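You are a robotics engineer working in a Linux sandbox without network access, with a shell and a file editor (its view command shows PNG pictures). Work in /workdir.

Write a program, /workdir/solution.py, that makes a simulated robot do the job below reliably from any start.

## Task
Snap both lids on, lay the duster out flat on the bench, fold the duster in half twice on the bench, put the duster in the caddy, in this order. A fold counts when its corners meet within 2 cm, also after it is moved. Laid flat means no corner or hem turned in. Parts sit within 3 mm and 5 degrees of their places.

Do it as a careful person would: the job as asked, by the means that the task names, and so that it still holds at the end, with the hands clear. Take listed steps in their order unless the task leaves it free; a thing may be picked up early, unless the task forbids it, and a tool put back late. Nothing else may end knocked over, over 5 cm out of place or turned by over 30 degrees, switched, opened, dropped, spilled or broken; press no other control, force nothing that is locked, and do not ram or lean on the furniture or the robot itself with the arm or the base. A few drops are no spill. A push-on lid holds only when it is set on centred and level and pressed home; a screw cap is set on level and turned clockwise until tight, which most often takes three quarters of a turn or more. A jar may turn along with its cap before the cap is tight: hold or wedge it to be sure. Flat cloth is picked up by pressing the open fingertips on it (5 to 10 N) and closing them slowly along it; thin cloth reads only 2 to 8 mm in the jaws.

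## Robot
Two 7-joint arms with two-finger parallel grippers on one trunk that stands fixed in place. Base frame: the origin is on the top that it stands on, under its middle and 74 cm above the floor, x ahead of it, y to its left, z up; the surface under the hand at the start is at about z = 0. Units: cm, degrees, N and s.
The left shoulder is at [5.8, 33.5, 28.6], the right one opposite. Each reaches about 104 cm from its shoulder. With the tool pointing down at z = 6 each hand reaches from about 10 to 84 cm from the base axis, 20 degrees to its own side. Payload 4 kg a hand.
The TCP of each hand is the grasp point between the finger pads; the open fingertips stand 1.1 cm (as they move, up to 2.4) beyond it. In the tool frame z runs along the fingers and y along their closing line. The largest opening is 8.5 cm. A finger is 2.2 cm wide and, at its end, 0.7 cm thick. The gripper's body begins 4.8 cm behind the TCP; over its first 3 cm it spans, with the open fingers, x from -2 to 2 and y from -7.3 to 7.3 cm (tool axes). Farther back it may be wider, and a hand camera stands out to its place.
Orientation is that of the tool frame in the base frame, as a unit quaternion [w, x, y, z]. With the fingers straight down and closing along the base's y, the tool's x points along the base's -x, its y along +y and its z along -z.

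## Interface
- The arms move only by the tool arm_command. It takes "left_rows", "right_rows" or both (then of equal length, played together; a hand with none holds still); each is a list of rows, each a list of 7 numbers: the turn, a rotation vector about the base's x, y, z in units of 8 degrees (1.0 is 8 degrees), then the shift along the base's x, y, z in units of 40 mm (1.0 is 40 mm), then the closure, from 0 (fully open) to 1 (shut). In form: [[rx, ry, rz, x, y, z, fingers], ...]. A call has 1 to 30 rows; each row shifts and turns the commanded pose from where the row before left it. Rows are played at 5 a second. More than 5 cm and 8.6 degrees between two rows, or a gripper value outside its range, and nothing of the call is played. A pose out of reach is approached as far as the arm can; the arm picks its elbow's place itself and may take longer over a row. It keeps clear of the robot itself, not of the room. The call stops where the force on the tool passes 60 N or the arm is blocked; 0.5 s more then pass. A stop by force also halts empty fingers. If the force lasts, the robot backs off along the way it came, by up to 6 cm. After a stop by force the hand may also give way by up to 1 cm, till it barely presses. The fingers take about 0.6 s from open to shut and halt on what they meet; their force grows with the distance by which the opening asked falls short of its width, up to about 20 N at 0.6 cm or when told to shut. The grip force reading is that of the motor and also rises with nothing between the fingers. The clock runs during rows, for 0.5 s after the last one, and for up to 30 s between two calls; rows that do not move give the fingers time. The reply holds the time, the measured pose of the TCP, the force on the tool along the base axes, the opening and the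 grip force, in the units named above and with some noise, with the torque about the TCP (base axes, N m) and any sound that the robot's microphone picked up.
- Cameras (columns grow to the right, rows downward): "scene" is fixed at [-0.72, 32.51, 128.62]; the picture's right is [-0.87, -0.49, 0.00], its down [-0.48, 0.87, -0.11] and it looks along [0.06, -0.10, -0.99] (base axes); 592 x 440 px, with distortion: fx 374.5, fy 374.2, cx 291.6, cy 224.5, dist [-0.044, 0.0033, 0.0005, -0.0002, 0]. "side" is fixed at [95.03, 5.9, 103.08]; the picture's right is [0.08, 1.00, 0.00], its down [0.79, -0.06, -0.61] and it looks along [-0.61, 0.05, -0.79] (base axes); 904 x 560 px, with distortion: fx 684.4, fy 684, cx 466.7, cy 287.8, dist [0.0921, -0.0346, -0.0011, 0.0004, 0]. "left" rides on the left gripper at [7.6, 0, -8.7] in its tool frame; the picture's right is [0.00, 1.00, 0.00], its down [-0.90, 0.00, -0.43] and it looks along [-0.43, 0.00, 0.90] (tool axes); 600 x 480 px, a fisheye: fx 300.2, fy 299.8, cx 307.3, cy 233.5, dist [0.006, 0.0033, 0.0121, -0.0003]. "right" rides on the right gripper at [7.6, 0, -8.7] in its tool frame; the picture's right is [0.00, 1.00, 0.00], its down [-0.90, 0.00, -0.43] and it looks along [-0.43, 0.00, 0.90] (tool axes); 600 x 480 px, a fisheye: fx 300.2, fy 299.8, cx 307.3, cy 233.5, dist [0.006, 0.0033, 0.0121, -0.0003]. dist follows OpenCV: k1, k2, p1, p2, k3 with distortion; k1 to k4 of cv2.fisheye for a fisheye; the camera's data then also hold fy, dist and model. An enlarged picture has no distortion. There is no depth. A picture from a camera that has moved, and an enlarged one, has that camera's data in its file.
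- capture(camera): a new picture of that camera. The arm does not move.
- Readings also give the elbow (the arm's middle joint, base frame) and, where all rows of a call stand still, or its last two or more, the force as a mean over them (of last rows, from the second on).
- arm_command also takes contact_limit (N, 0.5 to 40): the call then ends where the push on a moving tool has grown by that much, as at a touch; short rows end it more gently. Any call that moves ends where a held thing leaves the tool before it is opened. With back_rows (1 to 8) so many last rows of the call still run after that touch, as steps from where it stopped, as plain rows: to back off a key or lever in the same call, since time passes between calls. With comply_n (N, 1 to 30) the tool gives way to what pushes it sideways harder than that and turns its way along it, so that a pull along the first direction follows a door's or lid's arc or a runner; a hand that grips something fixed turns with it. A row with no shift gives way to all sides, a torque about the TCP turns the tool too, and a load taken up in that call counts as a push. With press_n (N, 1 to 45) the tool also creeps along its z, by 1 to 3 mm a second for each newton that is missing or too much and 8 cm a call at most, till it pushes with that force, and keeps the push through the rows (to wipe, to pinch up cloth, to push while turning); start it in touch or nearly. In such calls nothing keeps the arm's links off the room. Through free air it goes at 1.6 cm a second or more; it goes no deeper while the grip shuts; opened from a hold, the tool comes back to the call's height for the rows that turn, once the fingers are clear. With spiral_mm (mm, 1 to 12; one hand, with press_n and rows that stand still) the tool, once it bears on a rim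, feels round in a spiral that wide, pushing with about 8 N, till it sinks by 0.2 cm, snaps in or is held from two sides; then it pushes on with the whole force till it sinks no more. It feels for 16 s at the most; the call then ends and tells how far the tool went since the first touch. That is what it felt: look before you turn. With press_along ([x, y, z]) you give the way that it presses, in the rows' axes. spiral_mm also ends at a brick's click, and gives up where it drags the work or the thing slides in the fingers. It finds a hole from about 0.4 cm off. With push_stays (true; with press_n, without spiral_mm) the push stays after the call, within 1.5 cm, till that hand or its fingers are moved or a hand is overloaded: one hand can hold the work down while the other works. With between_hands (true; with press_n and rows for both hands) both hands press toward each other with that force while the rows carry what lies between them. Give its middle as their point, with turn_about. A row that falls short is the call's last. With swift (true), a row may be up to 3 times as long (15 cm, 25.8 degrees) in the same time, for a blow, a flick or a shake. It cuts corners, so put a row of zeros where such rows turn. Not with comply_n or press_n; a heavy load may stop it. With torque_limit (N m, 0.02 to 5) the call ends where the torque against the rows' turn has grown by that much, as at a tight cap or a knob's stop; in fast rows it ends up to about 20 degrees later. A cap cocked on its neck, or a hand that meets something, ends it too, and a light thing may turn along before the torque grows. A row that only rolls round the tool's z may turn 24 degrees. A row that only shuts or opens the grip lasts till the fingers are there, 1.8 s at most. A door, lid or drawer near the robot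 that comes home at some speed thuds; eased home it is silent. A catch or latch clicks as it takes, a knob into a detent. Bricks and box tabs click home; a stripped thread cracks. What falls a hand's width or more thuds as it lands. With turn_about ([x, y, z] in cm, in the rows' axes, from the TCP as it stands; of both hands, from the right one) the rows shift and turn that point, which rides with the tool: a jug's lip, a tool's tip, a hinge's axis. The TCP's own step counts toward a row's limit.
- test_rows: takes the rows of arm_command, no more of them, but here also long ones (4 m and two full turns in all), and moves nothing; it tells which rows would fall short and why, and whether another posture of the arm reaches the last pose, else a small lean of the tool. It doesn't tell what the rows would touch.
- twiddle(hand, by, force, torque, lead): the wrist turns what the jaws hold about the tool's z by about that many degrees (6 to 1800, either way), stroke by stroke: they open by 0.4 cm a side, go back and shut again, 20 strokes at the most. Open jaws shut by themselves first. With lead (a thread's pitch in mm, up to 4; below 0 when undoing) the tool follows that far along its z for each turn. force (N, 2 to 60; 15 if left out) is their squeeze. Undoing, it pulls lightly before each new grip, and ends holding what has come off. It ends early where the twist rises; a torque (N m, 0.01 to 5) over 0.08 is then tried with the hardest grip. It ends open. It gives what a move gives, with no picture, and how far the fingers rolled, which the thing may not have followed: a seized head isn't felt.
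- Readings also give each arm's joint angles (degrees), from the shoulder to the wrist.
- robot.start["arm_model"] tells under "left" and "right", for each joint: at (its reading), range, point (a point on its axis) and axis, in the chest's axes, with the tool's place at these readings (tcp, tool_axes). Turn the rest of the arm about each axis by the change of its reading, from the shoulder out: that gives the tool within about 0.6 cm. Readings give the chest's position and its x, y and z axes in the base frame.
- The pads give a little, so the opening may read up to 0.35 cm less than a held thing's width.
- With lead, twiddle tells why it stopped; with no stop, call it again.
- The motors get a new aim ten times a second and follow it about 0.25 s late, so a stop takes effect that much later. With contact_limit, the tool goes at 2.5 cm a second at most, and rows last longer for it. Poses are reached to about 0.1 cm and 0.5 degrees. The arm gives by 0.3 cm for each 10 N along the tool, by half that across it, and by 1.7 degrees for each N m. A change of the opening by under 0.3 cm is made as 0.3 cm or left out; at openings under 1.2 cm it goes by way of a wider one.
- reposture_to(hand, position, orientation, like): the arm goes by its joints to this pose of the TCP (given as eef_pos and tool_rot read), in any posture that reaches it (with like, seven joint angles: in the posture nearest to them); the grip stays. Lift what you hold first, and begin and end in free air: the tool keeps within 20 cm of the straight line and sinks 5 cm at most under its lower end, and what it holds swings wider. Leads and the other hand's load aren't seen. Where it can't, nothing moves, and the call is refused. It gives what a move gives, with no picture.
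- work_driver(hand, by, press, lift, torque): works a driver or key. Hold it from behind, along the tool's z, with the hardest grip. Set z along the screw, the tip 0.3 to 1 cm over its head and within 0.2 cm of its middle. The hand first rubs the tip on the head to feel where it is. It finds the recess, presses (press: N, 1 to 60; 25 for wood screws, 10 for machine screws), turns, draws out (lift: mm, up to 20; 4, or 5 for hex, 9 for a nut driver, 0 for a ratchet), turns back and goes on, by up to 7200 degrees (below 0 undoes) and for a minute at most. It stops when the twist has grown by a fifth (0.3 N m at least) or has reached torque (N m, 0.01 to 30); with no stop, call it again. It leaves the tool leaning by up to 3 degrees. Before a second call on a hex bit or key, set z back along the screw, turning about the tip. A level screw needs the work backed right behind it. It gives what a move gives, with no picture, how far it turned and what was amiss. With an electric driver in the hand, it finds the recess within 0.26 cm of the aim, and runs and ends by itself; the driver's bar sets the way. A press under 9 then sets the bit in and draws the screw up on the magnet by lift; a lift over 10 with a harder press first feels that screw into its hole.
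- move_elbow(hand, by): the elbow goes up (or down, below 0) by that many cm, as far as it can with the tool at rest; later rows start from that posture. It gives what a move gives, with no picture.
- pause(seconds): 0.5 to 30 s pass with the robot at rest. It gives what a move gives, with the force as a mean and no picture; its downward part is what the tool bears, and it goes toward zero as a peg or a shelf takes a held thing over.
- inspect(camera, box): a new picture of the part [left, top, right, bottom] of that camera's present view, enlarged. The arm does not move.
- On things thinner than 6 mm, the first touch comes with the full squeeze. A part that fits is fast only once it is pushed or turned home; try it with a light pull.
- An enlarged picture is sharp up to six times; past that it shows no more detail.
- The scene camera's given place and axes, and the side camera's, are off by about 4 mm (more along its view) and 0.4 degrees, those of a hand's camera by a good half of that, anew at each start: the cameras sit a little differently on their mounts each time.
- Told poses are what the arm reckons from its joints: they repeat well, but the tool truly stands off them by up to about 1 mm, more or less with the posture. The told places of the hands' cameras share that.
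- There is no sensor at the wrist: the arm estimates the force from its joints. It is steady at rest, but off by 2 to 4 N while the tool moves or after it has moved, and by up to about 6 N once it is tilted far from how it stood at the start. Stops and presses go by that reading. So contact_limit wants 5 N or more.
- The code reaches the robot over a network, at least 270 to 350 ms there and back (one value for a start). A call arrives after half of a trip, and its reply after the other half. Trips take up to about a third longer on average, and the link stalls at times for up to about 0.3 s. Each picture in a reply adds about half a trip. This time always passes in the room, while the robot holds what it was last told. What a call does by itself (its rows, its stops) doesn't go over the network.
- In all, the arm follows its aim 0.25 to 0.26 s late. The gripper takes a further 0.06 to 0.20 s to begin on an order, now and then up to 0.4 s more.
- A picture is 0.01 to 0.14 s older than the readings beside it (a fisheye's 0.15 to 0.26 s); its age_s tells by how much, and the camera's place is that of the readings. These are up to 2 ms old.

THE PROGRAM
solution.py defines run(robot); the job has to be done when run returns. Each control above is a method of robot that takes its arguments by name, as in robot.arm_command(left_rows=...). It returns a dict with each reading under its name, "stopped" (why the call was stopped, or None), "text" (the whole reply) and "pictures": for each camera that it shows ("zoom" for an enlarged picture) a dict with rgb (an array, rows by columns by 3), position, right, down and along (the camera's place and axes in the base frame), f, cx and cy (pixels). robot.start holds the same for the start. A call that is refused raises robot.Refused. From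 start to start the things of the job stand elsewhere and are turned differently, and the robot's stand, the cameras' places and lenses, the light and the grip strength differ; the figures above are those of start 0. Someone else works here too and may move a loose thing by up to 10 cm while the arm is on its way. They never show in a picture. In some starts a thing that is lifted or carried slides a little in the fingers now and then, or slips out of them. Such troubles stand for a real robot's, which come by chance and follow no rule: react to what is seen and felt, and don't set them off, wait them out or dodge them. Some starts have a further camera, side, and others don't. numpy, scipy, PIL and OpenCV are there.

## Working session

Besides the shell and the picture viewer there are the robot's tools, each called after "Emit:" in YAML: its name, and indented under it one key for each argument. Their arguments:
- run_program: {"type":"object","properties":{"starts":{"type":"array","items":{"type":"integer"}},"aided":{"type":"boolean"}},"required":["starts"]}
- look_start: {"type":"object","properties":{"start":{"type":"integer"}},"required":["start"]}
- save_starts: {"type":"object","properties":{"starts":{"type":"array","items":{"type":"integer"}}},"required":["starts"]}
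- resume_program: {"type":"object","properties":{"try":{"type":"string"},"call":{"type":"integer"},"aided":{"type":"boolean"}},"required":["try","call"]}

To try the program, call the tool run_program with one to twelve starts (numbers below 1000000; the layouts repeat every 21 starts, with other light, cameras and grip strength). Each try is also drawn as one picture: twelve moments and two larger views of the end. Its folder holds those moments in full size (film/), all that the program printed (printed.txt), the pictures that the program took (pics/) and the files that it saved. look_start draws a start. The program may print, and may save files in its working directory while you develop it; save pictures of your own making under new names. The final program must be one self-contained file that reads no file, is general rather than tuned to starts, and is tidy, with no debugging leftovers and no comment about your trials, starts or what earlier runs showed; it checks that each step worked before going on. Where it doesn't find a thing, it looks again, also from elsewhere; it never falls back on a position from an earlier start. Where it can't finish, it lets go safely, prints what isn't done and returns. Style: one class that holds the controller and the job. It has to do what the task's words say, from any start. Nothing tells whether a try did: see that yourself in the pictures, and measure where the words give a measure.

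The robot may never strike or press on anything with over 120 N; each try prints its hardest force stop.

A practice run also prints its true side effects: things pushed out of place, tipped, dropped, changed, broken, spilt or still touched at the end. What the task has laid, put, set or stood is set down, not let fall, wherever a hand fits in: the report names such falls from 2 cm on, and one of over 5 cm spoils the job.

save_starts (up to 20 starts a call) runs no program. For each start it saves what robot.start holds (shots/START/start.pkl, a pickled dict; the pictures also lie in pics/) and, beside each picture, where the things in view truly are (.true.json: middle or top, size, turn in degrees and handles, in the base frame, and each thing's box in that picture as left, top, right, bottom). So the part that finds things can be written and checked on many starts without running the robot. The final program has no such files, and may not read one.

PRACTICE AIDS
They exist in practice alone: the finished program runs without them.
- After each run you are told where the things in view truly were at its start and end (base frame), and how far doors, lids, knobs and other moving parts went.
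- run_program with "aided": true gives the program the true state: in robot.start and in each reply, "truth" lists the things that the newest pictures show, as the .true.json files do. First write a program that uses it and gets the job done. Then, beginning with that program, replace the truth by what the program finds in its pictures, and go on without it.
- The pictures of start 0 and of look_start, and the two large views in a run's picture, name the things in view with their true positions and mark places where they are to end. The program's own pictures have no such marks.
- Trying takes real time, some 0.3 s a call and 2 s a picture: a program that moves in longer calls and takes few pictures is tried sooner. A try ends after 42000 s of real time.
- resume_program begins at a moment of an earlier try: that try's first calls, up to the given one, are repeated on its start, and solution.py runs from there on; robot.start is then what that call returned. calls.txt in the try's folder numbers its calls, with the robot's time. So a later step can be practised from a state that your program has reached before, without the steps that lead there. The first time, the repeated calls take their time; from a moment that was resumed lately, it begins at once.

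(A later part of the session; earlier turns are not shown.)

```bash
cd /workdir; cat src/caddy.py src/motion.py src/dev.py
```

```text
CADDY_SIZE = np.array([27.0, 30.0])
TRAY_SIZE, TRAY_MIDDLE, TRAY_FLOOR = np.array([25.8, 21.6]), np.array([0.0, -3.6]), 0.6
CADDY_TOP, LIDS_TOP, SHELF_FROM, SHELF_TOP = 2.6, 5.4, 7.5, 2.2
TINS = np.array([[-3.6, 11.0], [3.6, 11.0]])
RIM_RADIUS, RIM_TOP = 1.71, 4.6
LID_RADIUS, LID_HEIGHT, LID_SEAT, LID_ASIDE = 2.25, 1.5, 4.0, 5.3


def in_caddy(caddy, xy):
    """A point in the frame of a caddy [x, y, yaw]: along its shelf, and toward the shelf."""
    return (np.asarray(xy) - caddy[:2]) @ np.array([heading(caddy[2]), heading(caddy[2] + 90)]).T


def from_caddy(caddy, local):
    return caddy[:2] + np.asarray(local) @ np.array([heading(caddy[2]), heading(caddy[2] + 90)])


def caddy_corners(caddy):
    return from_caddy(caddy, CADDY_SIZE / 2 * np.array([[1, 1], [-1, 1], [-1, -1], [1, -1]]))


def tints(picture, height):
    """Top views of how much brighter, redder and greyer than the bench things are; nan where they are out of view."""
    colours, shown = top_view(picture, WORK_LOW, WORK_HIGH, height, CELL)
    red, green, blue = np.moveaxis(np.log(cv2.GaussianBlur(colours, (0, 0), 0.7) + 4.0), -1, 0)
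    wood = shown & (np.abs(red - blue - 0.6) < 0.35) & (red - green < 0.35) & (red > 4.0)
    return [np.where(shown, tint - np.median(tint[wood if wood.any() else shown]), np.nan) for tint in (red, red - green, blue - red)]


def bench_bounds(picture):
    """The x of the bench's front edge and the y of the wall on its right, where its wood gives way to grey; or None."""
    grey = np.maximum(tints(picture, 0.0)[2], 0.0)

    def first_step(rows):
        beyond = ndimage.uniform_filter1d(np.nan_to_num(rows), 10, axis=0, origin=-5)
        rises = np.where(np.isnan(rows[20:] + rows[:-20]), np.nan, beyond[10:-10] - beyond[:-20])
        rises = [np.percentile(row[~np.isnan(row)], 35) if (~np.isnan(row)).sum() > 100 else 0.0 for row in rises]
        return (np.argmax(rises) + 9.5) * CELL if max(rises) > 0.06 else None

    ahead = first_step(grey)
    if ahead is None:
        return None
    aside = first_step(grey[:int(ahead / CELL)].T[::-1])
    return WORK_LOW[0] + ahead, WORK_LOW[1] + (grey.shape[1] - 1) * CELL - aside if aside else -np.inf


def find_caddy(picture):
    """The middle of the reddish patch in a picture, or None; and the caddy [x, y, yaw] if that is all of it, or None."""
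    red = tints(picture, 0.6 * CADDY_TOP)[1]
    labels, count = ndimage.label(ndimage.binary_opening(red > 0.15, iterations=2))
    sizes = np.bincount(labels.ravel(), minlength=2)[1:] * CELL ** 2
    if sizes.max() < 60:
        return None, None
    points = np.argwhere(np.isin(labels, 1 + np.flatnonzero(sizes > 0.15 * sizes.max()))) * CELL + WORK_LOW
    middle, size, yaw = cv2.minAreaRect(points.astype(np.float32))
    if np.abs(np.sort(size) - CADDY_SIZE - 0.3).max() > 1.6:
        return np.array(middle), None
    caddies = [np.array([*middle, wrap(yaw + 90 * (size[0] > size[1]) + turn)]) for turn in (0, 180)]
    return np.array(middle), max(caddies, key=lambda caddy: sum(rim_near(picture, tin)[1] for tin in from_caddy(caddy, TINS)))


def caddy_gone(picture, caddy):
    """Whether a picture shows bare bench where the caddy stood."""
    bright, red, grey = tints(picture, 0.6 * CADDY_TOP)
    bare = np.argwhere((bright > -0.5) & (red < 0.1) & (np.abs(grey) < 0.2)) * CELL + WORK_LOW
    return (np.abs(in_caddy(caddy, bare)) < CADDY_SIZE / 2 - 1.0).all(1).sum() * CELL ** 2 > 35


def rim_near(picture, guess, reach=1.5):
    """The place near a guess where a tin's rim, or a lid on it, shows greyest; and how grey."""
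    shifts = np.stack(np.meshgrid(*[np.arange(-reach, reach + 0.01, 0.1)] * 2), -1).reshape(-1, 2)
    greys = []
    for radius in (RIM_RADIUS + 0.1, RIM_RADIUS - 0.35):
        xy = guess + shifts[:, None] + radius * heading(np.arange(0, 360, 15.0)).T
        colours, shown = sample(picture, np.dstack([xy, np.full(xy.shape[:2], RIM_TOP)]))
        greys.append(np.where(shown, (colours[..., 2] + 4) / (colours[..., 0] + 4), 0.0).mean(1))
    best = np.argmax(greys[0] - 0.6 * greys[1])
    return guess + shifts[best], greys[0][best]


def fit_round(picture, guess, lid, reach=0.5):
    """Where a lid's foot, or else the mouth of a tin, lies near a guess (x, y, z); or None.

    Its known size tells how far it is from the camera.
    """
    outward, place = heading(np.arange(0, 360, 4.0)).T, np.array(guess, float)
    camera, radius = picture['position'], LID_RADIUS if lid else RIM_RADIUS
    for band in (reach, 0.5, 0.25, 0.2):
        offsets = np.arange(-band - 0.1, band + 0.1, 0.02)
        spread = ((place[:2] + radius * outward - camera[:2]) * outward).sum(1)
        heights = place[2] + lid * LID_HEIGHT * (spread > 0)
        xy = place[:2] + (radius + offsets)[None, :, None] * outward[:, None]
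        colours, shown = sample(picture, np.dstack([xy, np.broadcast_to(heights[:, None], xy.shape[:2])]))
        signal = colours @ ([2.0, 0.0, -1.0] if lid else [-0.8, 0.0, 2.0])
        response = ndimage.gaussian_filter1d(signal, 3.0, axis=1, order=1, mode='nearest')[:, 5:-5]
        strength = response.max(1) * shown.all(1)
        peaks = (response == ndimage.maximum_filter1d(response, 9, axis=1)) & (response >= (0.95 if lid else 0.4) * strength[:, None])
        found, good = offsets[5:-5][peaks.argmax(1)], strength > max(0.2 * np.percentile(strength, 80), 2.5)
        slopes = np.column_stack([outward, spread / (camera[2] - heights)])[good]
        if good.sum() < 25:
            return None
        fit = optimize.least_squares(lambda shift: np.r_[slopes @ shift - found[good], 0.15 * (shift[2] + place[2] - guess[2])],
                                     np.zeros(3), loss='cauchy', f_scale=band / 6)
        place += fit.x
    return place if (np.abs(fit.fun[:-1]) < 0.06).sum() > 25 else None


def foot_height(caddy, xy):
    """The height at which a lid rests at this place."""
    local = in_caddy(caddy, xy)
    if (np.abs(local) > CADDY_SIZE / 2).any():
        return 0.0
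    if np.linalg.norm(TINS - local, axis=1).min() < LID_RADIUS:
        return LID_SEAT
    return SHELF_TOP if local[1] > SHELF_FROM else TRAY_FLOOR


def find_lids(picture, caddy):
    """The feet (x, y, z) of the lids that a picture shows: grey discs with wood round them."""
    level, camera = SHELF_TOP + LID_HEIGHT / 2, picture['position']
    bright, _, grey = tints(picture, level)
    inside = ndimage.gaussian_filter(ndimage.distance_transform_edt((bright < -0.1) & (grey > 0.2)) * CELL, 2.0)
    lids = []
    for index in np.argwhere((inside == ndimage.maximum_filter(inside, 21)) & (np.abs(inside - 0.9 * LID_RADIUS) < 0.65)):
        ring = np.clip(index + (LID_RADIUS + 1.2) / CELL * heading(np.arange(0, 360, 10)).T, 0, np.array(grey.shape) - 1).astype(int)
        if (grey[tuple(ring.T)] < 0.15).mean() > 0.6:
            spot = index * CELL + WORK_LOW
            foot = foot_height(caddy, spot)
            lids.append(np.array([*(camera[:2] + (spot - camera[:2]) * (camera[2] - foot - LID_HEIGHT / 2) / (camera[2] - level)), foot]))
    return lids

class Job:
    """The controller of both arms, and the job that it does with them.

    A hand's aim is [x, y, z, yaw, lean_x, lean_y, opening]. Yaw is kept unwrapped so that the
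    wrist never turns through its stop.
    """

    def __init__(self, robot):
        self.robot = robot
        self.reading = robot.start
        self.shoulder, self.aim = {}, {}
        chest = np.array(robot.start['chest position'])
        for hand in HANDS:
            self.shoulder[hand] = chest + [SHOULDER_AHEAD, SIGN[hand] * SHOULDER_ASIDE, 0.0]
            opening = self.opening(hand)
            self.aim[hand] = np.array([0, 0, 0, 0, 0, 0, 0.0 if opening < 1.5 else min(opening, FULL_OPENING)])
            self.resync(hand)
        self.wall = -np.inf
        self.front_edge = self.caddy = None
        self.snapped, self.lid_fast = False, [False, False]

    # ------------------------------------------------------------------ readings

    def position(self, hand):
        return np.array(self.reading[hand + '_eef_pos'], float)

    def opening(self, hand):
        return self.reading[hand + '_gripper_width']

    def holds(self, hand):
        return self.opening(hand) > self.aim[hand][6] + 0.06

    def force(self, hand):
        return np.array(self.reading[hand + '_contact_force'], float)

    def azimuth(self, hand, point):
        return bearing(np.asarray(point[:2]) - self.shoulder[hand][:2])

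    def resync(self, hand):
        """Take the measured pose as the hand's aim."""
        w, x, y, z = self.reading[hand + '_tool_rot']
        rotation = Rotation.from_quat([x, y, z, w])
        up = -rotation.apply([0, 0, 1])
        lean = unit(up[:2]) * np.degrees(np.arccos(np.clip(up[2], -1, 1)))
        yaw = (tool_rotation(0, lean).inv() * rotation).as_rotvec(degrees=True)[2]
        roll = self.reading[hand + '_joint angles'][6] * -SIGN[hand]
        about = self.azimuth(hand, self.position(hand)) + roll - 180
        self.aim[hand][:6] = [*self.position(hand), about + wrap(-yaw - about), *lean]

    # ------------------------------------------------------------------ reach

    def in_reach(self, hand, aims, margin=0.0):
        """Which of these aims keep the elbow and the wrist's bend in range, and the hand clear of the room."""
        wrist = wrist_of(aims) - self.shoulder[hand]
        span, level = np.linalg.norm(wrist, axis=1), np.linalg.norm(wrist[:, :2], axis=1)
        bend = np.arccos(np.clip((span ** 2 + FOREARM ** 2 - UPPER_ARM ** 2) / (2 * span * FOREARM), -1, 1))
        rise = np.arcsin(wrist[:, 2] / span) - bend
        forearm = np.column_stack([wrist[:, :2] * (np.cos(rise) / level)[:, None], np.sin(rise)])
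        kink = np.degrees(np.arccos(np.clip(-(forearm * up_of(aims[:, 4:6])).sum(1), -1, 1)))
        return (span > 24.9 + margin) & (span < 72.6 - margin) & (level > 14) & (kink < 113 - margin) & self.in_clear(aims)

    def in_clear(self, aims):
        """Which of these aims keep a hand's bulk off the wall, the bench and the caddy."""
        balls, radius = hand_balls(aims), HAND_BALLS[:, 3]
        ground = np.zeros(balls.shape[:2])
        if self.caddy is not None:
            local = in_caddy(self.caddy, balls[..., :2])
            over = (np.abs(local) < CADDY_SIZE / 2 + radius[:, None]).all(-1)
            ground = over * np.where(local[..., 1] > SHELF_FROM - radius, LIDS_TOP, CADDY_TOP)
        return ((balls[..., 1] - radius > self.wall) & (balls[..., 2] - radius > ground)).all(1)

    def pose(self, hand, xy, z, yaw=None, opening=None, lean=(0.0, 0.0)):
        """An aim at this place, which departs from the given lean only as far as reach demands."""
        aim = self.aim[hand]
        aim = np.array([*xy[:2], z, aim[3] if yaw is None else yaw, *lean, aim[6] if opening is None else opening])
        extra = np.stack(np.meshgrid(*[np.arange(-44, 45, 2.0)] * 2), -1).reshape(-1, 2)
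        aims = np.tile(aim, (len(extra), 1))
        aims[:, 4:6] += extra
        reached = self.in_reach(hand, aims)
        return aims[reached][np.argmin(np.linalg.norm(extra[reached], axis=1))] if reached.any() else aim

    def yaw_for(self, hand, xy, yaw, period=360.0, prefer=-180.0):
        """The turn equal to yaw (within the period) that is nearest a chosen point of the wrist's range."""
        middle = self.azimuth(hand, xy) + prefer
        return middle + wrap(yaw - middle, period)

    def tip_poses(self, places, height, opening, tilts=None, pitch=(0.0, 0.0), stiffness=None):
        """Aims that put fingertips at places {hand: (xy, yaw)} with the wrists apart, and their cost; or None.

        The hands keep as near as they can to tilts, one for each, and to pitch, a level vector.
        The pitch gives way only where it has a stiffness, which weighs it against the tilt.
        """
        gives = [0] if stiffness is None else [0, -3, 3, -6, 6, -10, 10, -15, 15, -21, 21, -28, 28, -36, 36]
        tilt, give = (grid.ravel() for grid in np.meshgrid(np.arange(-36, 37, 2.0), gives))
        aims, costs = [], []
        for hand, (xy, yaw) in places.items():
            choices = tip_aims(xy, height, yaw, opening, tilt, heading(yaw + 90) @ pitch + give)
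            reached = self.in_reach(hand, choices, 0.3)
            if abs(yaw - self.azimuth(hand, xy) + 180) > 168 or not reached.any():
                return None
            aims.append(choices[reached])
            costs.append(((tilt - (tilts[hand] if tilts else 0.0)) ** 2 + (stiffness or 0.0) * give ** 2)[reached])
        cost = costs[0]
        if len(places) == 2:
            gaps = np.linalg.norm(wrist_of(aims[0])[:, None] - wrist_of(aims[1])[None], axis=2)
            (first, yaw), (second, other_yaw) = places.values()
            span, line = distance(first, second), unit(second - first)
            camera_between = max(-heading(yaw) @ line, heading(other_yaw) @ line) > 0.5
            needed = max(WRIST_GAP, camera_between * (span + 2.8 * (CAMERA_GAP - span)))
            cost = np.where(gaps > needed, costs[0][:, None] + costs[1][None], np.inf)
        if np.isinf(cost.min()):
            return None
        best = np.unravel_index(np.argmin(cost), cost.shape)
        return {**{hand: choices[index] for hand, choices, index in zip(places, aims, best)}, 'cost': np.sqrt(cost.min())}

    # ------------------------------------------------------------------ motion

    def paths(self, legs, step, turn_step):
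        """Each hand's aims, one a row, through waypoints; a leg may give its own step or rows."""
        hands = [hand for hand in HANDS if any(hand in leg for leg in legs)]
        paths = {hand: [self.aim[hand]] for hand in hands}
        for leg in legs:
            count = leg.get('rows', 1)
            for hand in hands:
                change = leg.get(hand, paths[hand][-1]) - paths[hand][-1]
                turn = abs(change[3]) + np.linalg.norm(change[4:6])
                count = max(count, np.linalg.norm(change[:3]) / leg.get('step', step), turn / turn_step)
            for hand in hands:
                last = paths[hand][-1]
                paths[hand] += list(np.linspace(last, leg.get(hand, last), int(np.ceil(count - 1e-6)) + 1)[1:])
        return paths

    def can_move(self, *legs):
        """Whether the robot finds every one of these waypoints in reach."""
        paths = self.paths([{hand: leg[hand] for hand in HANDS if hand in leg} for leg in legs], 40.0, 70.0)
        rows = {hand + '_rows': [row_between(*pair) for pair in zip(path, path[1:])][:30] for hand, path in paths.items()}
        text = self.robot.test_rows(**rows)['text']
        if 'every row is in reach' not in text: self.note('TEST', text[:300])  #DEV
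        return 'every row is in reach' in text

    def move(self, *legs, step=4.5, holding=(), **options):
        """Go through waypoints, each of which gives hands their next aim. True if the hands got there.

        Cloth that only brushes past the fingers can end a call; the move then goes on, unless one
        of the hands named as holding has come empty.
        """
        paths = self.paths(legs, step, 8.2)
        last = len(next(iter(paths.values()))) - 1
        for first in range(0, last, 30):
            parts = {hand: path[first:first + 31] for hand, path in paths.items()}
            rows = {hand + '_rows': [row_between(*pair) for pair in zip(part, part[1:])] for hand, part in parts.items()}
            self.reading = self.robot.arm_command(**rows, **options)
            self.aim.update({hand: part[-1].copy() for hand, part in parts.items()})
            self.snapped |= bool(re.search(r'heard:.*snap', self.reading['text']))
            self.trace(paths, options)  #DEV
            held = all(map(self.holds, holding))
            if self.reading['stopped'] or any(distance(self.aim[hand][:3], self.position(hand)) > 1.5 for hand in parts):
                for hand in parts:
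                    self.resync(hand)
                brushed = re.search(r'row (\d+)[^;]*left the tool', self.reading['text'])
                rest = range(min(first + int(brushed[1]) + 1, last), last + 1) if brushed and held else ()
                return bool(rest) and self.move(*({hand: paths[hand][row] for hand in paths} for row in rest), holding=holding, **options)
            if not held:
                return False
        return True

    def straighten(self, hand):
        """Bring an arm whose elbow has swung aside back to its upright posture."""
        if abs(self.reading[hand + '_joint angles'][2]) < 45:
            return
        aim = self.park(hand)
        aim[3] = self.yaw_for(hand, aim[:2], aim[3], 360.0)
        sense, azimuth = -SIGN[hand], self.azimuth(hand, aim[:2])
        x, y, z, w = tool_rotation(aim[3], aim[4:6]).as_quat()
        like = [sense * azimuth, 20.0, 0.0, 90.0, 0.0, 70.0, sense * (aim[3] - azimuth + 180)]
        try:
            self.reading = self.robot.reposture_to(hand=hand, position=aim[:3].tolist(), orientation=[w, x, y, z], like=like)
        except self.robot.Refused as error:
            self.note('REPOSTURE refused', error)  #DEV
            return
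        self.note('REPOSTURE', hand, self.reading[hand + '_joint angles'], self.reading['text'][:200])  #DEV
        self.resync(hand)

    def shifted(self, hand, x=0.0, y=0.0, z=0.0, opening=None):
        aim = self.aim[hand] + [x, y, z, 0, 0, 0, 0]
        if opening is not None:
            aim[6] = opening
        return aim

    def picture(self, camera):
        reply = self.robot.capture(camera=camera)
        self.truth = reply.get('truth', self.truth)  #DEV
        return reply['pictures'][camera]

    def enlarged(self, camera, view, points):
        """An enlarged picture of the part of a camera's view that holds these points."""
        pixels = project(view, points)
        rows, columns = view['rgb'].shape[:2]
        low, high = np.maximum(pixels.min(0), 0), np.minimum(pixels.max(0), [columns - 1, rows - 1])
        reply = self.robot.inspect(camera=camera, box=[int(value) for value in (*low, *high)])
        self.truth = reply.get('truth', self.truth)  #DEV
        return reply['pictures']['zoom']

    truth = None
    t0 = None
    def note(self, *a):
        with open('log.txt', 'a') as f: print(*a, file=f)
    def trace(self, paths, options):
        import time
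        r = self.reading
        if r.get('truth'): self.truth = r['truth']
        now = time.time(); self.t0 = self.t0 or now
        s = f"  . t={r['clock']} ({now-self.t0:.0f}s)"
        for h in paths:
            s += f" {h[0].upper()} {np.round(self.position(h),1).tolist()} y{self.aim[h][3]:.0f} l{np.linalg.norm(self.aim[h][4:6]):.0f} F{np.round(self.force(h)).astype(int).tolist()} w{self.opening(h)} g{r[h+'_grip_force']}"
            e = distance(self.position(h), self.aim[h][:3])
            if e > 0.5 and not r['stopped']: s += f' OFF{e:.1f}'
        if options: s += ' ' + str(options)
        ex = [l for l in r['text'].split('\n') if not l.startswith(('left_', 'right_', 'chest', 'clock', 'right joints', 'left joints'))]
        self.note(s, ' | '.join(ex)[:330])
    def things(self, name):
        return [t for t in (self.truth or self.robot.start.get('truth') or []) if t['name'] == name]
    def lid_note(self, tag, picture, **k):
        import pickle
        f = lambda v: np.round(np.array(v, float), 2).tolist() if v is not None else None
        self.note('LID', tag, {a: f(b) for a, b in k.items()}, 'true', [(t['centre'][:2], t['foot_top_z'][0], t['tilt']) for t in self.things('pot lid')])
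        if picture is not None:
            self.nsave += 1
            pickle.dump(dict(pic=picture, truth=self.truth), open(f'l{self.nsave:02d}_{tag}.pkl', 'wb'))
    def du(self, tag=''):
        t = self.things('duster')
        if not t: return None
        t = t[0]
        c = np.array(t['own_corners']); d = lambda i, j: round(distance(c[i], c[j]), 1)
        self.note('DUSTER', tag, 'own', t['own_corners'], 'open', t['lies_open'], 'top', t['top_z'], 'sides', d(0, 1), d(1, 2), d(2, 3), d(3, 0), 'diag', d(0, 2), d(1, 3))
        return np.array(t['own_corners'])
    nsave = 0
    def dump(self, pic, tag, marks=(), low=(14, -14), high=(60, 54), outline=None):
        import pickle
        self.nsave += 1
        t = self.things('duster')
        col, _ = top_view(pic, low, high, 0.2, 0.125)
        im = np.ascontiguousarray(col.clip(0, 255).astype(np.uint8)[:, :, ::-1])
        px = lambda p: (int((p[1]-low[1])*8), int((p[0]-low[0])*8))
        if outline is not None:
            for p in outline[::2]: im[min(max(px(p)[1], 0), im.shape[0]-1), min(max(px(p)[0], 0), im.shape[1]-1)] = 0
        if t:
            for k, c in enumerate(t[0]['own_corners']):
                cv2.circle(im, px(c), 3, (255, 0, 0), 1); cv2.putText(im, f'{k}', px(np.add(c, 0.5)), 0, 0.6, (255, 0, 0), 2)
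        for m in marks: cv2.circle(im, px(m), 6, (0, 0, 255), 2)
        cv2.imwrite(f'v{self.nsave:02d}_{tag}.png', im)
        pickle.dump(dict(pic=pic, truth=t), open(f'v{self.nsave:02d}_{tag}.pkl', 'wb'))
    def true_caddy(self):
        t = [t for t in self.things('caddy') if 'top' in t]
        if not t: return np.zeros(3)
        t = t[0]
        return np.array([*(t['top'][:2] + 3.6 * heading(t['yaw'] + 270)), wrap(t['yaw'] + 180)])
    def true_wall(self):
        t = self.things('bench') or [t for t in self.robot.start.get('truth', []) if t['name'] == 'bench']
        return t[0]['top'][1] - 81 + 0.7 if t else 0
    def gaps(self, tag, way):
        if not self.things('duster'): return
        c = np.array(self.things('duster')[0]['own_corners']); r = (c - c.mean(0))
        d = sorted(round(distance(a, b), 1) for a, b in itertools.combinations(c, 2))
        self.note('GAPS', tag, 'along', (r[:, :2] @ way).round(1), 'across', (r[:, :2] @ left_of(way)).round(1), 'z', c[:, 2], 'top', self.things('duster')[0]['top_z'], 'max', d[1] if d[-1] > 25 else d[-1])
    def halves(self, plan):
        if not self.things('duster'): return
        c = np.array(self.things('duster')[0]['own_corners'])[:, :2]; m = np.mean([self.position(h)[:2] for h in HANDS], 0)
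        self.note('HALVES', ((c - m) @ heading(plan['line'] - 90)).round(1))
    def key(self):
        return int(round(self.robot.start['pictures']['scene']['position'][0]*100 + self.robot.start['pictures']['scene']['position'][1]*100))

    views = {}
    def peek(self, tag, centre, size=9.0, camera='side'):
        if camera not in self.views or camera in HANDS:
            try: self.views[camera] = self.picture(camera)
            except self.robot.Refused: camera = 'scene'; self.views[camera] = self.picture(camera)
        view = self.views[camera]
        c = np.array([*centre[:2], centre[2] if len(centre) > 2 else 1.5])
        pts = [c + size*(a*np.array(view['right']) + b*np.array(view['down'])) for a in (-1, 1) for b in (-.75, .75)]
        z = self.enlarged(camera, view, pts)
        self.nsave += 1
        cv2.imwrite(f'p{self.nsave:02d}_{tag}.png', cv2.resize(z['rgb'][:, :, ::-1], (480, 360), interpolation=cv2.INTER_AREA))
    filming = False
    def film(self, tag):
        if self.filming:
            hs = [h for h in HANDS if self.opening(h) < 7] or HANDS
            c = np.mean([self.position(h) for h in hs], 0)
            self.peek(tag, [c[0], c[1], max(2, c[2] - 4)], 18.0)
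    lagging = False
    def lag(self, tag, plan):
        if not self.lagging or not self.things('duster'): return
        c = np.array(self.things('duster')[0]['own_corners'])[:, :2]; ax = heading(plan['line'] - 90)
        if self.lagging == 2: self.peek(f'{tag}', self.position('left') - [0, 0, 1.5], 4.5, 'left')
        if tag is None: self.c0 = c; return
        self.note('LAG', tag, ((c - self.c0) @ ax).round(1), [self.opening(h) for h in HANDS], [round(self.force(h)[2]) for h in HANDS])
```

```bash
cd /workdir; cat src/cloth.py src/top.py src/y9.py src/y10.py
```

```text
    # ------------------------------------------------------------------ handling cloth

    def park(self, hand, other=None):
        """An aim that keeps a hand out of the way; the right one goes far out when the other works on its side."""
        offset = [34.0, 12.0] if hand == 'left' else [32.0, 12.0] if other is None or other[1] > 4 else [56.0, 0.0]
        xy = self.shoulder[hand][:2] + offset
        return self.pose(hand, xy, 26.0, self.yaw_for(hand, xy, self.aim[hand][3]), None if self.holds(hand) else FULL_OPENING)

    def raised(self, height=15.0):
        """A leg that takes both hands straight up to at least this height."""
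        return {hand: self.pose(hand, aim[:2], max(height, aim[2]), lean=aim[4:6]) for hand, aim in self.aim.items()}

    def above(self, aims, height=13.0):
        return {hand: self.pose(hand, aims[hand][:2], height, aims[hand][3], aims[hand][6], aims[hand][4:6])
                for hand in HANDS if hand in aims}

    def approach(self, aims):
        """Legs that bring hands down to these aims from above, with an idle hand out of the way."""
        idle = {hand: self.park(hand, aims[HANDS[hand == 'left']]) for hand in HANDS if hand not in aims}
        return [self.raised(), {**idle, **self.above(aims, 20.0)}, self.above(aims, 9.0), {**aims, 'step': 3.0}]

    def see_cloth(self, near, height=0.2):
        """The duster's outline, seen from above."""
        for attempt in range(5):
            self.seen = self.look(near, 35 + 2 * attempt)
            if caddy_gone(self.seen, self.caddy):
                self.note('NOTE Caddy gone')  #DEV
                self.see_caddy()
            mask, whole = cloth_mask(self.seen, height)
            if mask is None:
                near = np.array([38.0, (40.0, -18.0, 10.0, 25.0, 10.0)[attempt]])
                continue
            outline = outline_of(mask)
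            if whole or attempt == 4:
                return outline
            near = (outline.min(0) + outline.max(0)) / 2
        raise RuntimeError('the duster was not found')

    def free_y(self, width):
        """The middle, across the bench, of a free lane of this width beside the caddy."""
        return max(width / 4, caddy_corners(self.caddy)[:, 1].max() + width / 2 + 3.0)

    def ground(self, spot):
        """The height of what lies under a spot, or None where fingers have no room."""
        along, across = np.abs(in_caddy(self.caddy, spot))
        if along > CADDY_SIZE[0] / 2 + 4.5 or across > CADDY_SIZE[1] / 2 + 4.5:
            return 0.0 if spot[0] < self.front_edge - 3.0 else None
        along, across = np.abs(in_caddy(self.caddy, spot) - TRAY_MIDDLE)
        return TRAY_FLOOR if along < TRAY_SIZE[0] / 2 - 4 and across < TRAY_SIZE[1] / 2 - 4 else None

    def press(self, hands, force):
        """Lower the fingertips the last bit, till each hand bears on what is under it with about this force."""
        rest = {hand: self.force(hand)[2] for hand in hands}
        for _ in range(6):
            legs = {}
            for hand in hands:
                miss = force - (self.force(hand)[2] - rest[hand])
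                if abs(miss) > 2.0:
                    legs[hand] = self.shifted(hand, z=-(0.4 if miss > force - 1.5 else np.clip(miss / 24, -0.5, 0.35)))
            if not legs:
                break
            self.move(legs)

    def slide(self, spots, pivot, goal, turn, yaw, height=0.7):
        """Slide the duster with open fingertips pressed on it at spots: it turns about a pivot, which goes to a goal."""
        yaws = {hand: self.yaw_for(hand, spot, yaw, 180, -180 - turn / 2) for hand, spot in spots.items()}
        legs = []
        for done in np.linspace(0, 1, 6 + int(abs(turn) / 10)):
            turned = turn * min(1.0, 1.3 * done)
            spin, middle = np.array([heading(turned), heading(turned + 90)]), pivot + (goal - pivot) * done ** 2
            places = {hand: (middle + (spot - pivot) @ spin, yaws[hand] + turned) for hand, spot in spots.items()}
            legs.append(self.tip_poses(places, height, FULL_OPENING, stiffness=30.0))
        if None in legs or not self.move(*self.approach(legs[0])):
            self.note('NOTE no slide', [leg is None for leg in legs])  #DEV
            return False
        self.press(list(spots), 5.0)
        sunk = {hand: self.aim[hand] - legs[0][hand] for hand in spots}
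        slid = [{hand: leg[hand] + sunk[hand] for hand in spots} for leg in legs[1:]]
        return self.move(*slid, {'rows': 1}, {hand: slid[-1][hand] + [0, 0, 2.5, 0, 0, 0, 0] for hand in spots}, step=1.0)

    def sweeps(self, hands, openings, front):
        """Legs that set the fingers to these openings along the bench; only the one toward front moves."""
        legs = []
        for opening in openings:
            legs.append({})
            for hand in hands:
                was = self.aim[hand][6]
                rise = (tip_depth(opening) - tip_depth(was)) * up_of(self.aim[hand][4:6])
                legs[-1][hand] = self.shifted(hand, *(rise + [*(front * (opening - was) / 2), 0.0]), opening)
        return legs

    def pinch(self, plan):
        """Press the open fingertips on the cloth, gather it slowly, shut and lift a little."""
        hands = list(plan['yaws'])
        if not self.move(*self.approach(plan['low'])):
            return False
        self.press(hands, 7.5)
        self.move(*self.sweeps(hands, [*np.linspace(PINCH, GATHERED, 6)[1:], 0.9, 0.5, 0.0], plan['front']), {'rows': 2})
        self.move({**{hand: self.shifted(hand, z=2.0) for hand in hands}, 'step': 1.0})
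        self.du('pinched'); self.note('PINCH', {h: (int(np.linalg.norm(self.aim[h][4:6])), self.opening(h), self.reading[h + '_grip_force']) for h in hands})  #DEV
        return True

    def release(self, hands, front):
        """Open fingers that rest on the cloth, which smooths their pinch out, and rise."""
        legs = self.sweeps(hands, np.arange(GATHERED, PINCH + 0.8, 0.6), front)
        self.move(*legs, {**{hand: legs[-1][hand] + [0, 0, 3, 0, 0, 0, 0] for hand in hands}, 'step': 1.5})

    def track(self, plan, stages, span):
        """Legs that take a plan's hands, a span apart, through stages; or None if one is out of reach.

        A stage gives the point between the fingertips, the share of the turn done, the height,
        the pitch and the length of a row.
        """
        legs = []
        for middle, done, height, pitch, step in stages:
            line = heading(plan['line'] + plan['turn'] * done)
            places = {hand: (middle + SIGN[hand] * span / 2 * line, yaw + plan['swing'] * done) for hand, yaw in plan['yaws'].items()}
            aims = self.tip_poses(places, height, 0.0, None, pitch, 0.2 if height > 3 else 1.5)
            if aims is None:
                return None
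            legs.append({**aims, 'step': step})
        return legs

    def laying(self, plan, span, end, way, hang, brush, floor, pitch=0.0, pace=2.5):
        """Legs that draw hanging cloth down along a way, to end with the fingertips about end.

        Its lower edge first brushes over the ground, which turns that edge to the back. After that
        the hands still go farther ahead than down, so the cloth stays taut and takes no pleat.
        """
        stages = ((1.0 + hang + brush, 1.2 + hang, 0.0, 3.0), (1.0 + hang, hang - 1.8, 0.3, pace),
                  (2.3 + hang / 2, hang / 2 - 0.3, 0.8, pace), (3.5, 1.2, 1.0, pace), (0.0, 0.0, 1.0, pace / 2))
        return self.track(plan, [(end - back * way, 1.0, floor + height, pitch * share * way, step)
                                 for back, height, share, step in stages], span)

    def routed(self, plan, start, lay, clearance=0.0):
        """A plan with the legs that lift cloth from start and lay it down (lay: the arguments of laying); or None."""
        legs = self.laying(plan, plan['span'], **lay)
        over = lay['end'] - (1.0 + lay['hang'] + lay['brush']) * lay['way']
        top = lay['floor'] + 2.2 + lay['hang'] + clearance
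        stages = ((0.0, 0.45), (0.0, 0.85), (0.2, 1.0), (0.45, 1.0), (0.72, 1.0), (1.0, 1.0))
        lift = legs and self.track(plan, [(start + (over - start) * done, done, top * risen, np.zeros(2), 3.0)
                                          for done, risen in stages], plan['span'])
        if not lift:
            return None
        cost = plan['cost'] + 0.5 * max(leg['cost'] for leg in lift + legs) + legs[-1]['cost']
        return {**plan, 'lay': lay, 'lift': lift, 'legs': legs, 'cost': cost}

    def best_of(self, plans):
        """The cheapest of these plans that the robot finds in reach, or None."""
        for plan in sorted(filter(None, plans), key=lambda plan: plan['cost'])[:4]:
            if self.can_move(*self.approach(plan['low']), *plan['lift'], *plan['legs']):
                self.note('PLAN cost', round(plan['cost']), 'line', round(plan['line']), 'turn', round(plan['turn']), 'swing', round(plan['swing']), 'span', round(plan['span'], 1), 'way', round(bearing(plan['lay']['way'])))  #DEV
                self.dump(self.seen, 'plan', [plan['low'][h][:2] for h in plan['yaws']], outline=self.outline)  #DEV
                return plan
        return None

    def carry(self, hands, legs):
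        """Move with cloth in these hands. If one loses it or is stopped, lay it down and give False."""
        if None not in legs and self.move(*legs, holding=hands):
            return True
        self.note('SLIP', [hand for hand in hands if self.holds(hand)], [leg is None for leg in legs])  #DEV
        self.put_down()
        return False

    def put_down(self):
        """Lay what cloth is in the fingers down on the free part of the bench, and open them."""
        holding = [hand for hand in HANDS if self.holds(hand)]
        middle = np.array([38.0, self.free_y(SIDE)])
        if len(holding) == 2:
            shift = middle - middle_of(aim[:2] for aim in self.aim.values())
            over = {hand: self.shifted(hand, *shift) for hand in HANDS}
            self.move(self.raised(22.0), self.above(over, 30.0), self.above(over, 4.0))
        elif holding:
            hand, other = holding[0], HANDS[holding[0] == 'left']
            start, end = middle - [0.0, 12.0 * SIGN[hand]], middle + [0.0, 14.0 * SIGN[hand]]
            self.move(self.raised(20.0), {other: self.park(other, start)}, {hand: self.pose(hand, self.aim[hand][:2], 38.0)},
                      {hand: self.pose(hand, start, 38.0)}, {hand: self.pose(hand, end, 3.6)})
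        self.move({hand: self.shifted(hand, opening=FULL_OPENING) for hand in HANDS}, {'rows': 5})

    def pull_taut(self, plan):
        """Draw the hands apart till the cloth between them is taut; gives the span to hold it at."""
        line = heading(plan['line'] + plan['turn'])
        before = (self.position('left') - self.position('right'))[:2] @ line
        room = max(4.0, 38.0 - plan['span'])
        self.move({hand: self.shifted(hand, *(SIGN[hand] * room / 2 * line)) for hand in HANDS},
                  step=0.45, holding=HANDS, contact_limit=5)
        span = plan['span'] + (self.position('left') - self.position('right'))[:2] @ line - before
        self.note('SPAN', round(plan['span'], 1), round(span, 1), self.force('left'), self.force('right'))  #DEV
        return span - 0.8

    # ------------------------------------------------------------------ the job

    def tidy_duster(self):
        """Spread the duster, fold it twice and put it in the caddy; where a step comes out badly, begin again."""
        near = np.array([36.0, 4.0])
        for rounds_left in range(self.var['rounds'] - 1, -1, -1):
            slack = self.var['slack'] if rounds_left else 3.0
            self.to_do = STEPS[1:]
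            outline = self.spread(near)
            for layers in (1, 2):
                self.to_do = STEPS[1 + layers:]
                outline = self.fold(outline, layers)
                self.note('CHECK', layers, None if outline is None else round(fold_fault(outline, 2 * layers), 2))  #DEV
                if outline is None or fold_fault(outline, 2 * layers) > slack:
                    break
            else:
                self.to_do = STEPS[4:]
                outline = self.stow(outline)
                self.note('CHECK stow', None if outline is None else (round(fold_fault(outline, 4), 2), self.in_tray(outline), side_lengths(fit_quad(outline)).round(1)))  #DEV
                if outline is not None and self.in_tray(outline) and fold_fault(outline, 4) < slack + 0.6:
                    return
            near = self.outline.mean(axis=0)
        raise RuntimeError('the duster does not keep its folds')

    def in_tray(self, outline):
        return (np.abs(in_caddy(self.caddy, outline) - TRAY_MIDDLE) < TRAY_SIZE / 2 + 0.5).all()

    def withdraw(self):
        """Set down what is still in the fingers, and take the hands clear."""
        if self.holds('right') and self.opening('right') > LID_RADIUS:
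            self.set_lid_down()
        elif any(map(self.holds, HANDS)):
            self.put_down()
        self.move(self.raised(), {hand: self.park(hand) for hand in HANDS})

    def work(self):
        """Do the whole job, and tell what of it is not done."""
        self.setup()  #DEV
        self.to_do = STEPS
        try:
            self.survey()
            self.close_tins()
            self.tidy_duster()
            self.to_do = STEPS[:1]
            self.close_tins()
            print('The job is done.')
        except (RuntimeError, self.robot.Refused) as error:
            print(f'Stopped: {error}. Not done: {"; ".join(self.to_do)}.')
        try:
            self.withdraw()
        except self.robot.Refused as error:
            print(f'The hands could not be taken clear: {error}')
        self.note('DONE', self.reading['clock'])  #DEV

    var = dict(tries=30, corner=1.0, hem=1.1, lead=2.0, pat=0.15, miss=0.0, tab2=1.0, rounds=3, slack=1.2, lids_only=False)
    def setup(self):
        import os
        n = int(os.path.basename(os.getcwd())[:3])
        self.var.update(VARS.get(n, {})); self.note('VAR', VARS.get(n))
        if self.var['lids_only']: self.tidy_duster = lambda: None

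VARS = {68: dict(lids_only=True)}

def run(robot):
    Job(robot).work()

    var = dict(tries=30, corner=1.0, hem=1.1, lead=2.0, pat=0.15, miss=0.0, tab2=1.0, rounds=3, slack=1.2, lids_only=False)
    def setup(self):
        pass
    def upright(self, hand, aim):
        w = wrist_of(aim) - self.shoulder[hand]; span = np.linalg.norm(w)
        lift = np.arcsin(w[2] / span) + np.arccos(np.clip((span**2 + UPPER_ARM**2 - FOREARM**2) / (2*span*UPPER_ARM), -1, 1))
        return self.shoulder[hand] + UPPER_ARM * np.array([*(np.cos(lift) * unit(w[:2])), np.sin(lift)])
    def gap(self, aims, elbows):
        P = [np.vstack([np.linspace(self.shoulder[h], elbows[h], 12), np.linspace(elbows[h], wrist_of(aims[h]), 12), np.linspace(wrist_of(aims[h]), wrist_of(aims[h]) - 17*up_of(aims[h][4:6]), 6)]) for h in HANDS]
        D = np.linalg.norm(P[0][:, None] - P[1][None], axis=2)
        return round(D[:24, :].min(), 1) if False else (round(min(D[:21].min(), D[:, :21].min()), 1), round(D[23, 23], 1))
    def state(self, tag):
        el = {h: np.array(self.reading[h + '_elbow']) for h in HANDS}; up = {h: self.upright(h, self.aim[h]) for h in HANDS}
        self.note('ST', tag, self.reading['clock'], 'off', [(el[h] - up[h]).round().astype(int).tolist() for h in HANDS], 'gap true', self.gap(self.aim, el), 'upright', self.gap(self.aim, up),
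                  'F', [int(np.linalg.norm(self.force(h))) for h in HANDS], 'err', [round(distance(self.aim[h][:3], self.position(h)), 1) for h in HANDS], [np.round(self.reading[h + '_joint angles']).astype(int).tolist() for h in HANDS])
    def erect(self):
        for h in HANDS:
            try: self.reading = self.robot.move_elbow(hand=h, by=15)
            except self.robot.Refused as e: self.note('REFUSED', e); continue
            ex = [l for l in self.reading['text'].split('\n') if not l.startswith(('left_', 'right_', 'chest', 'clock', 'right joints', 'left joints'))]
            self.note('  elbow', h, ex)
    def rehearse(self):
        import os
        start = int(os.path.basename(os.getcwd()).split('start')[1]); each = start > 20
        self.truth = self.robot.start['truth']; self.front_edge = 56.5
        if not self.things('caddy') or not self.things('bench'): self.picture('scene')
        self.caddy = self.true_caddy(); self.wall = min(self.true_wall() + 0.7, caddy_corners(self.caddy)[:, 1].min())
        y = self.free_y(15.6); ys = {'left': y + 5.9, 'right': y - 5.9}
        plans = {}
        for yaws in ((-90.0, 90.0), (90.0, 90.0), (-90.0, -90.0)):
            for p in sorted(filter(None, self.stow_plans(ys, yaws)), key=lambda p: p['cost']):
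                plans.setdefault((yaws, round(p['turn'] / 30), round(bearing(p['lay']['way']) / 60)), p)
        for key, p in sorted(plans.items(), key=lambda kp: kp[1]['cost'])[:6]:
            self.note('PLAN', key[0], 'turn', round(p['turn']), 'way', round(bearing(p['lay']['way'])), 'cost', round(p['cost']))
            for h in HANDS: self.straighten(h)
            self.move(self.raised(25), {h: self.park(h) for h in HANDS})
            self.move(*self.approach(p['lift'][0])); self.state('begin'); self.erect(); self.state('erect')
            self.note('  whole', self.can_move(*p['lift'], *p['legs'], *p['off']))
            done = [p['lift'][0]]
            for k, leg in enumerate([*p['lift'][1:], *p['legs'], p['off'][3], p['off'][-1]]):
                if not self.can_move(leg): break
                ok = self.move({**leg, 'step': 3.0}); self.state(k)
                if not ok: break
                if each and k in (1, 3, 5, 7, 9): self.erect(); self.state('erect')
            self.move(self.raised(22)); self.move({'left': self.pose('left', [40, 15], 24)})

def run(robot):
    Job(robot).rehearse()
```

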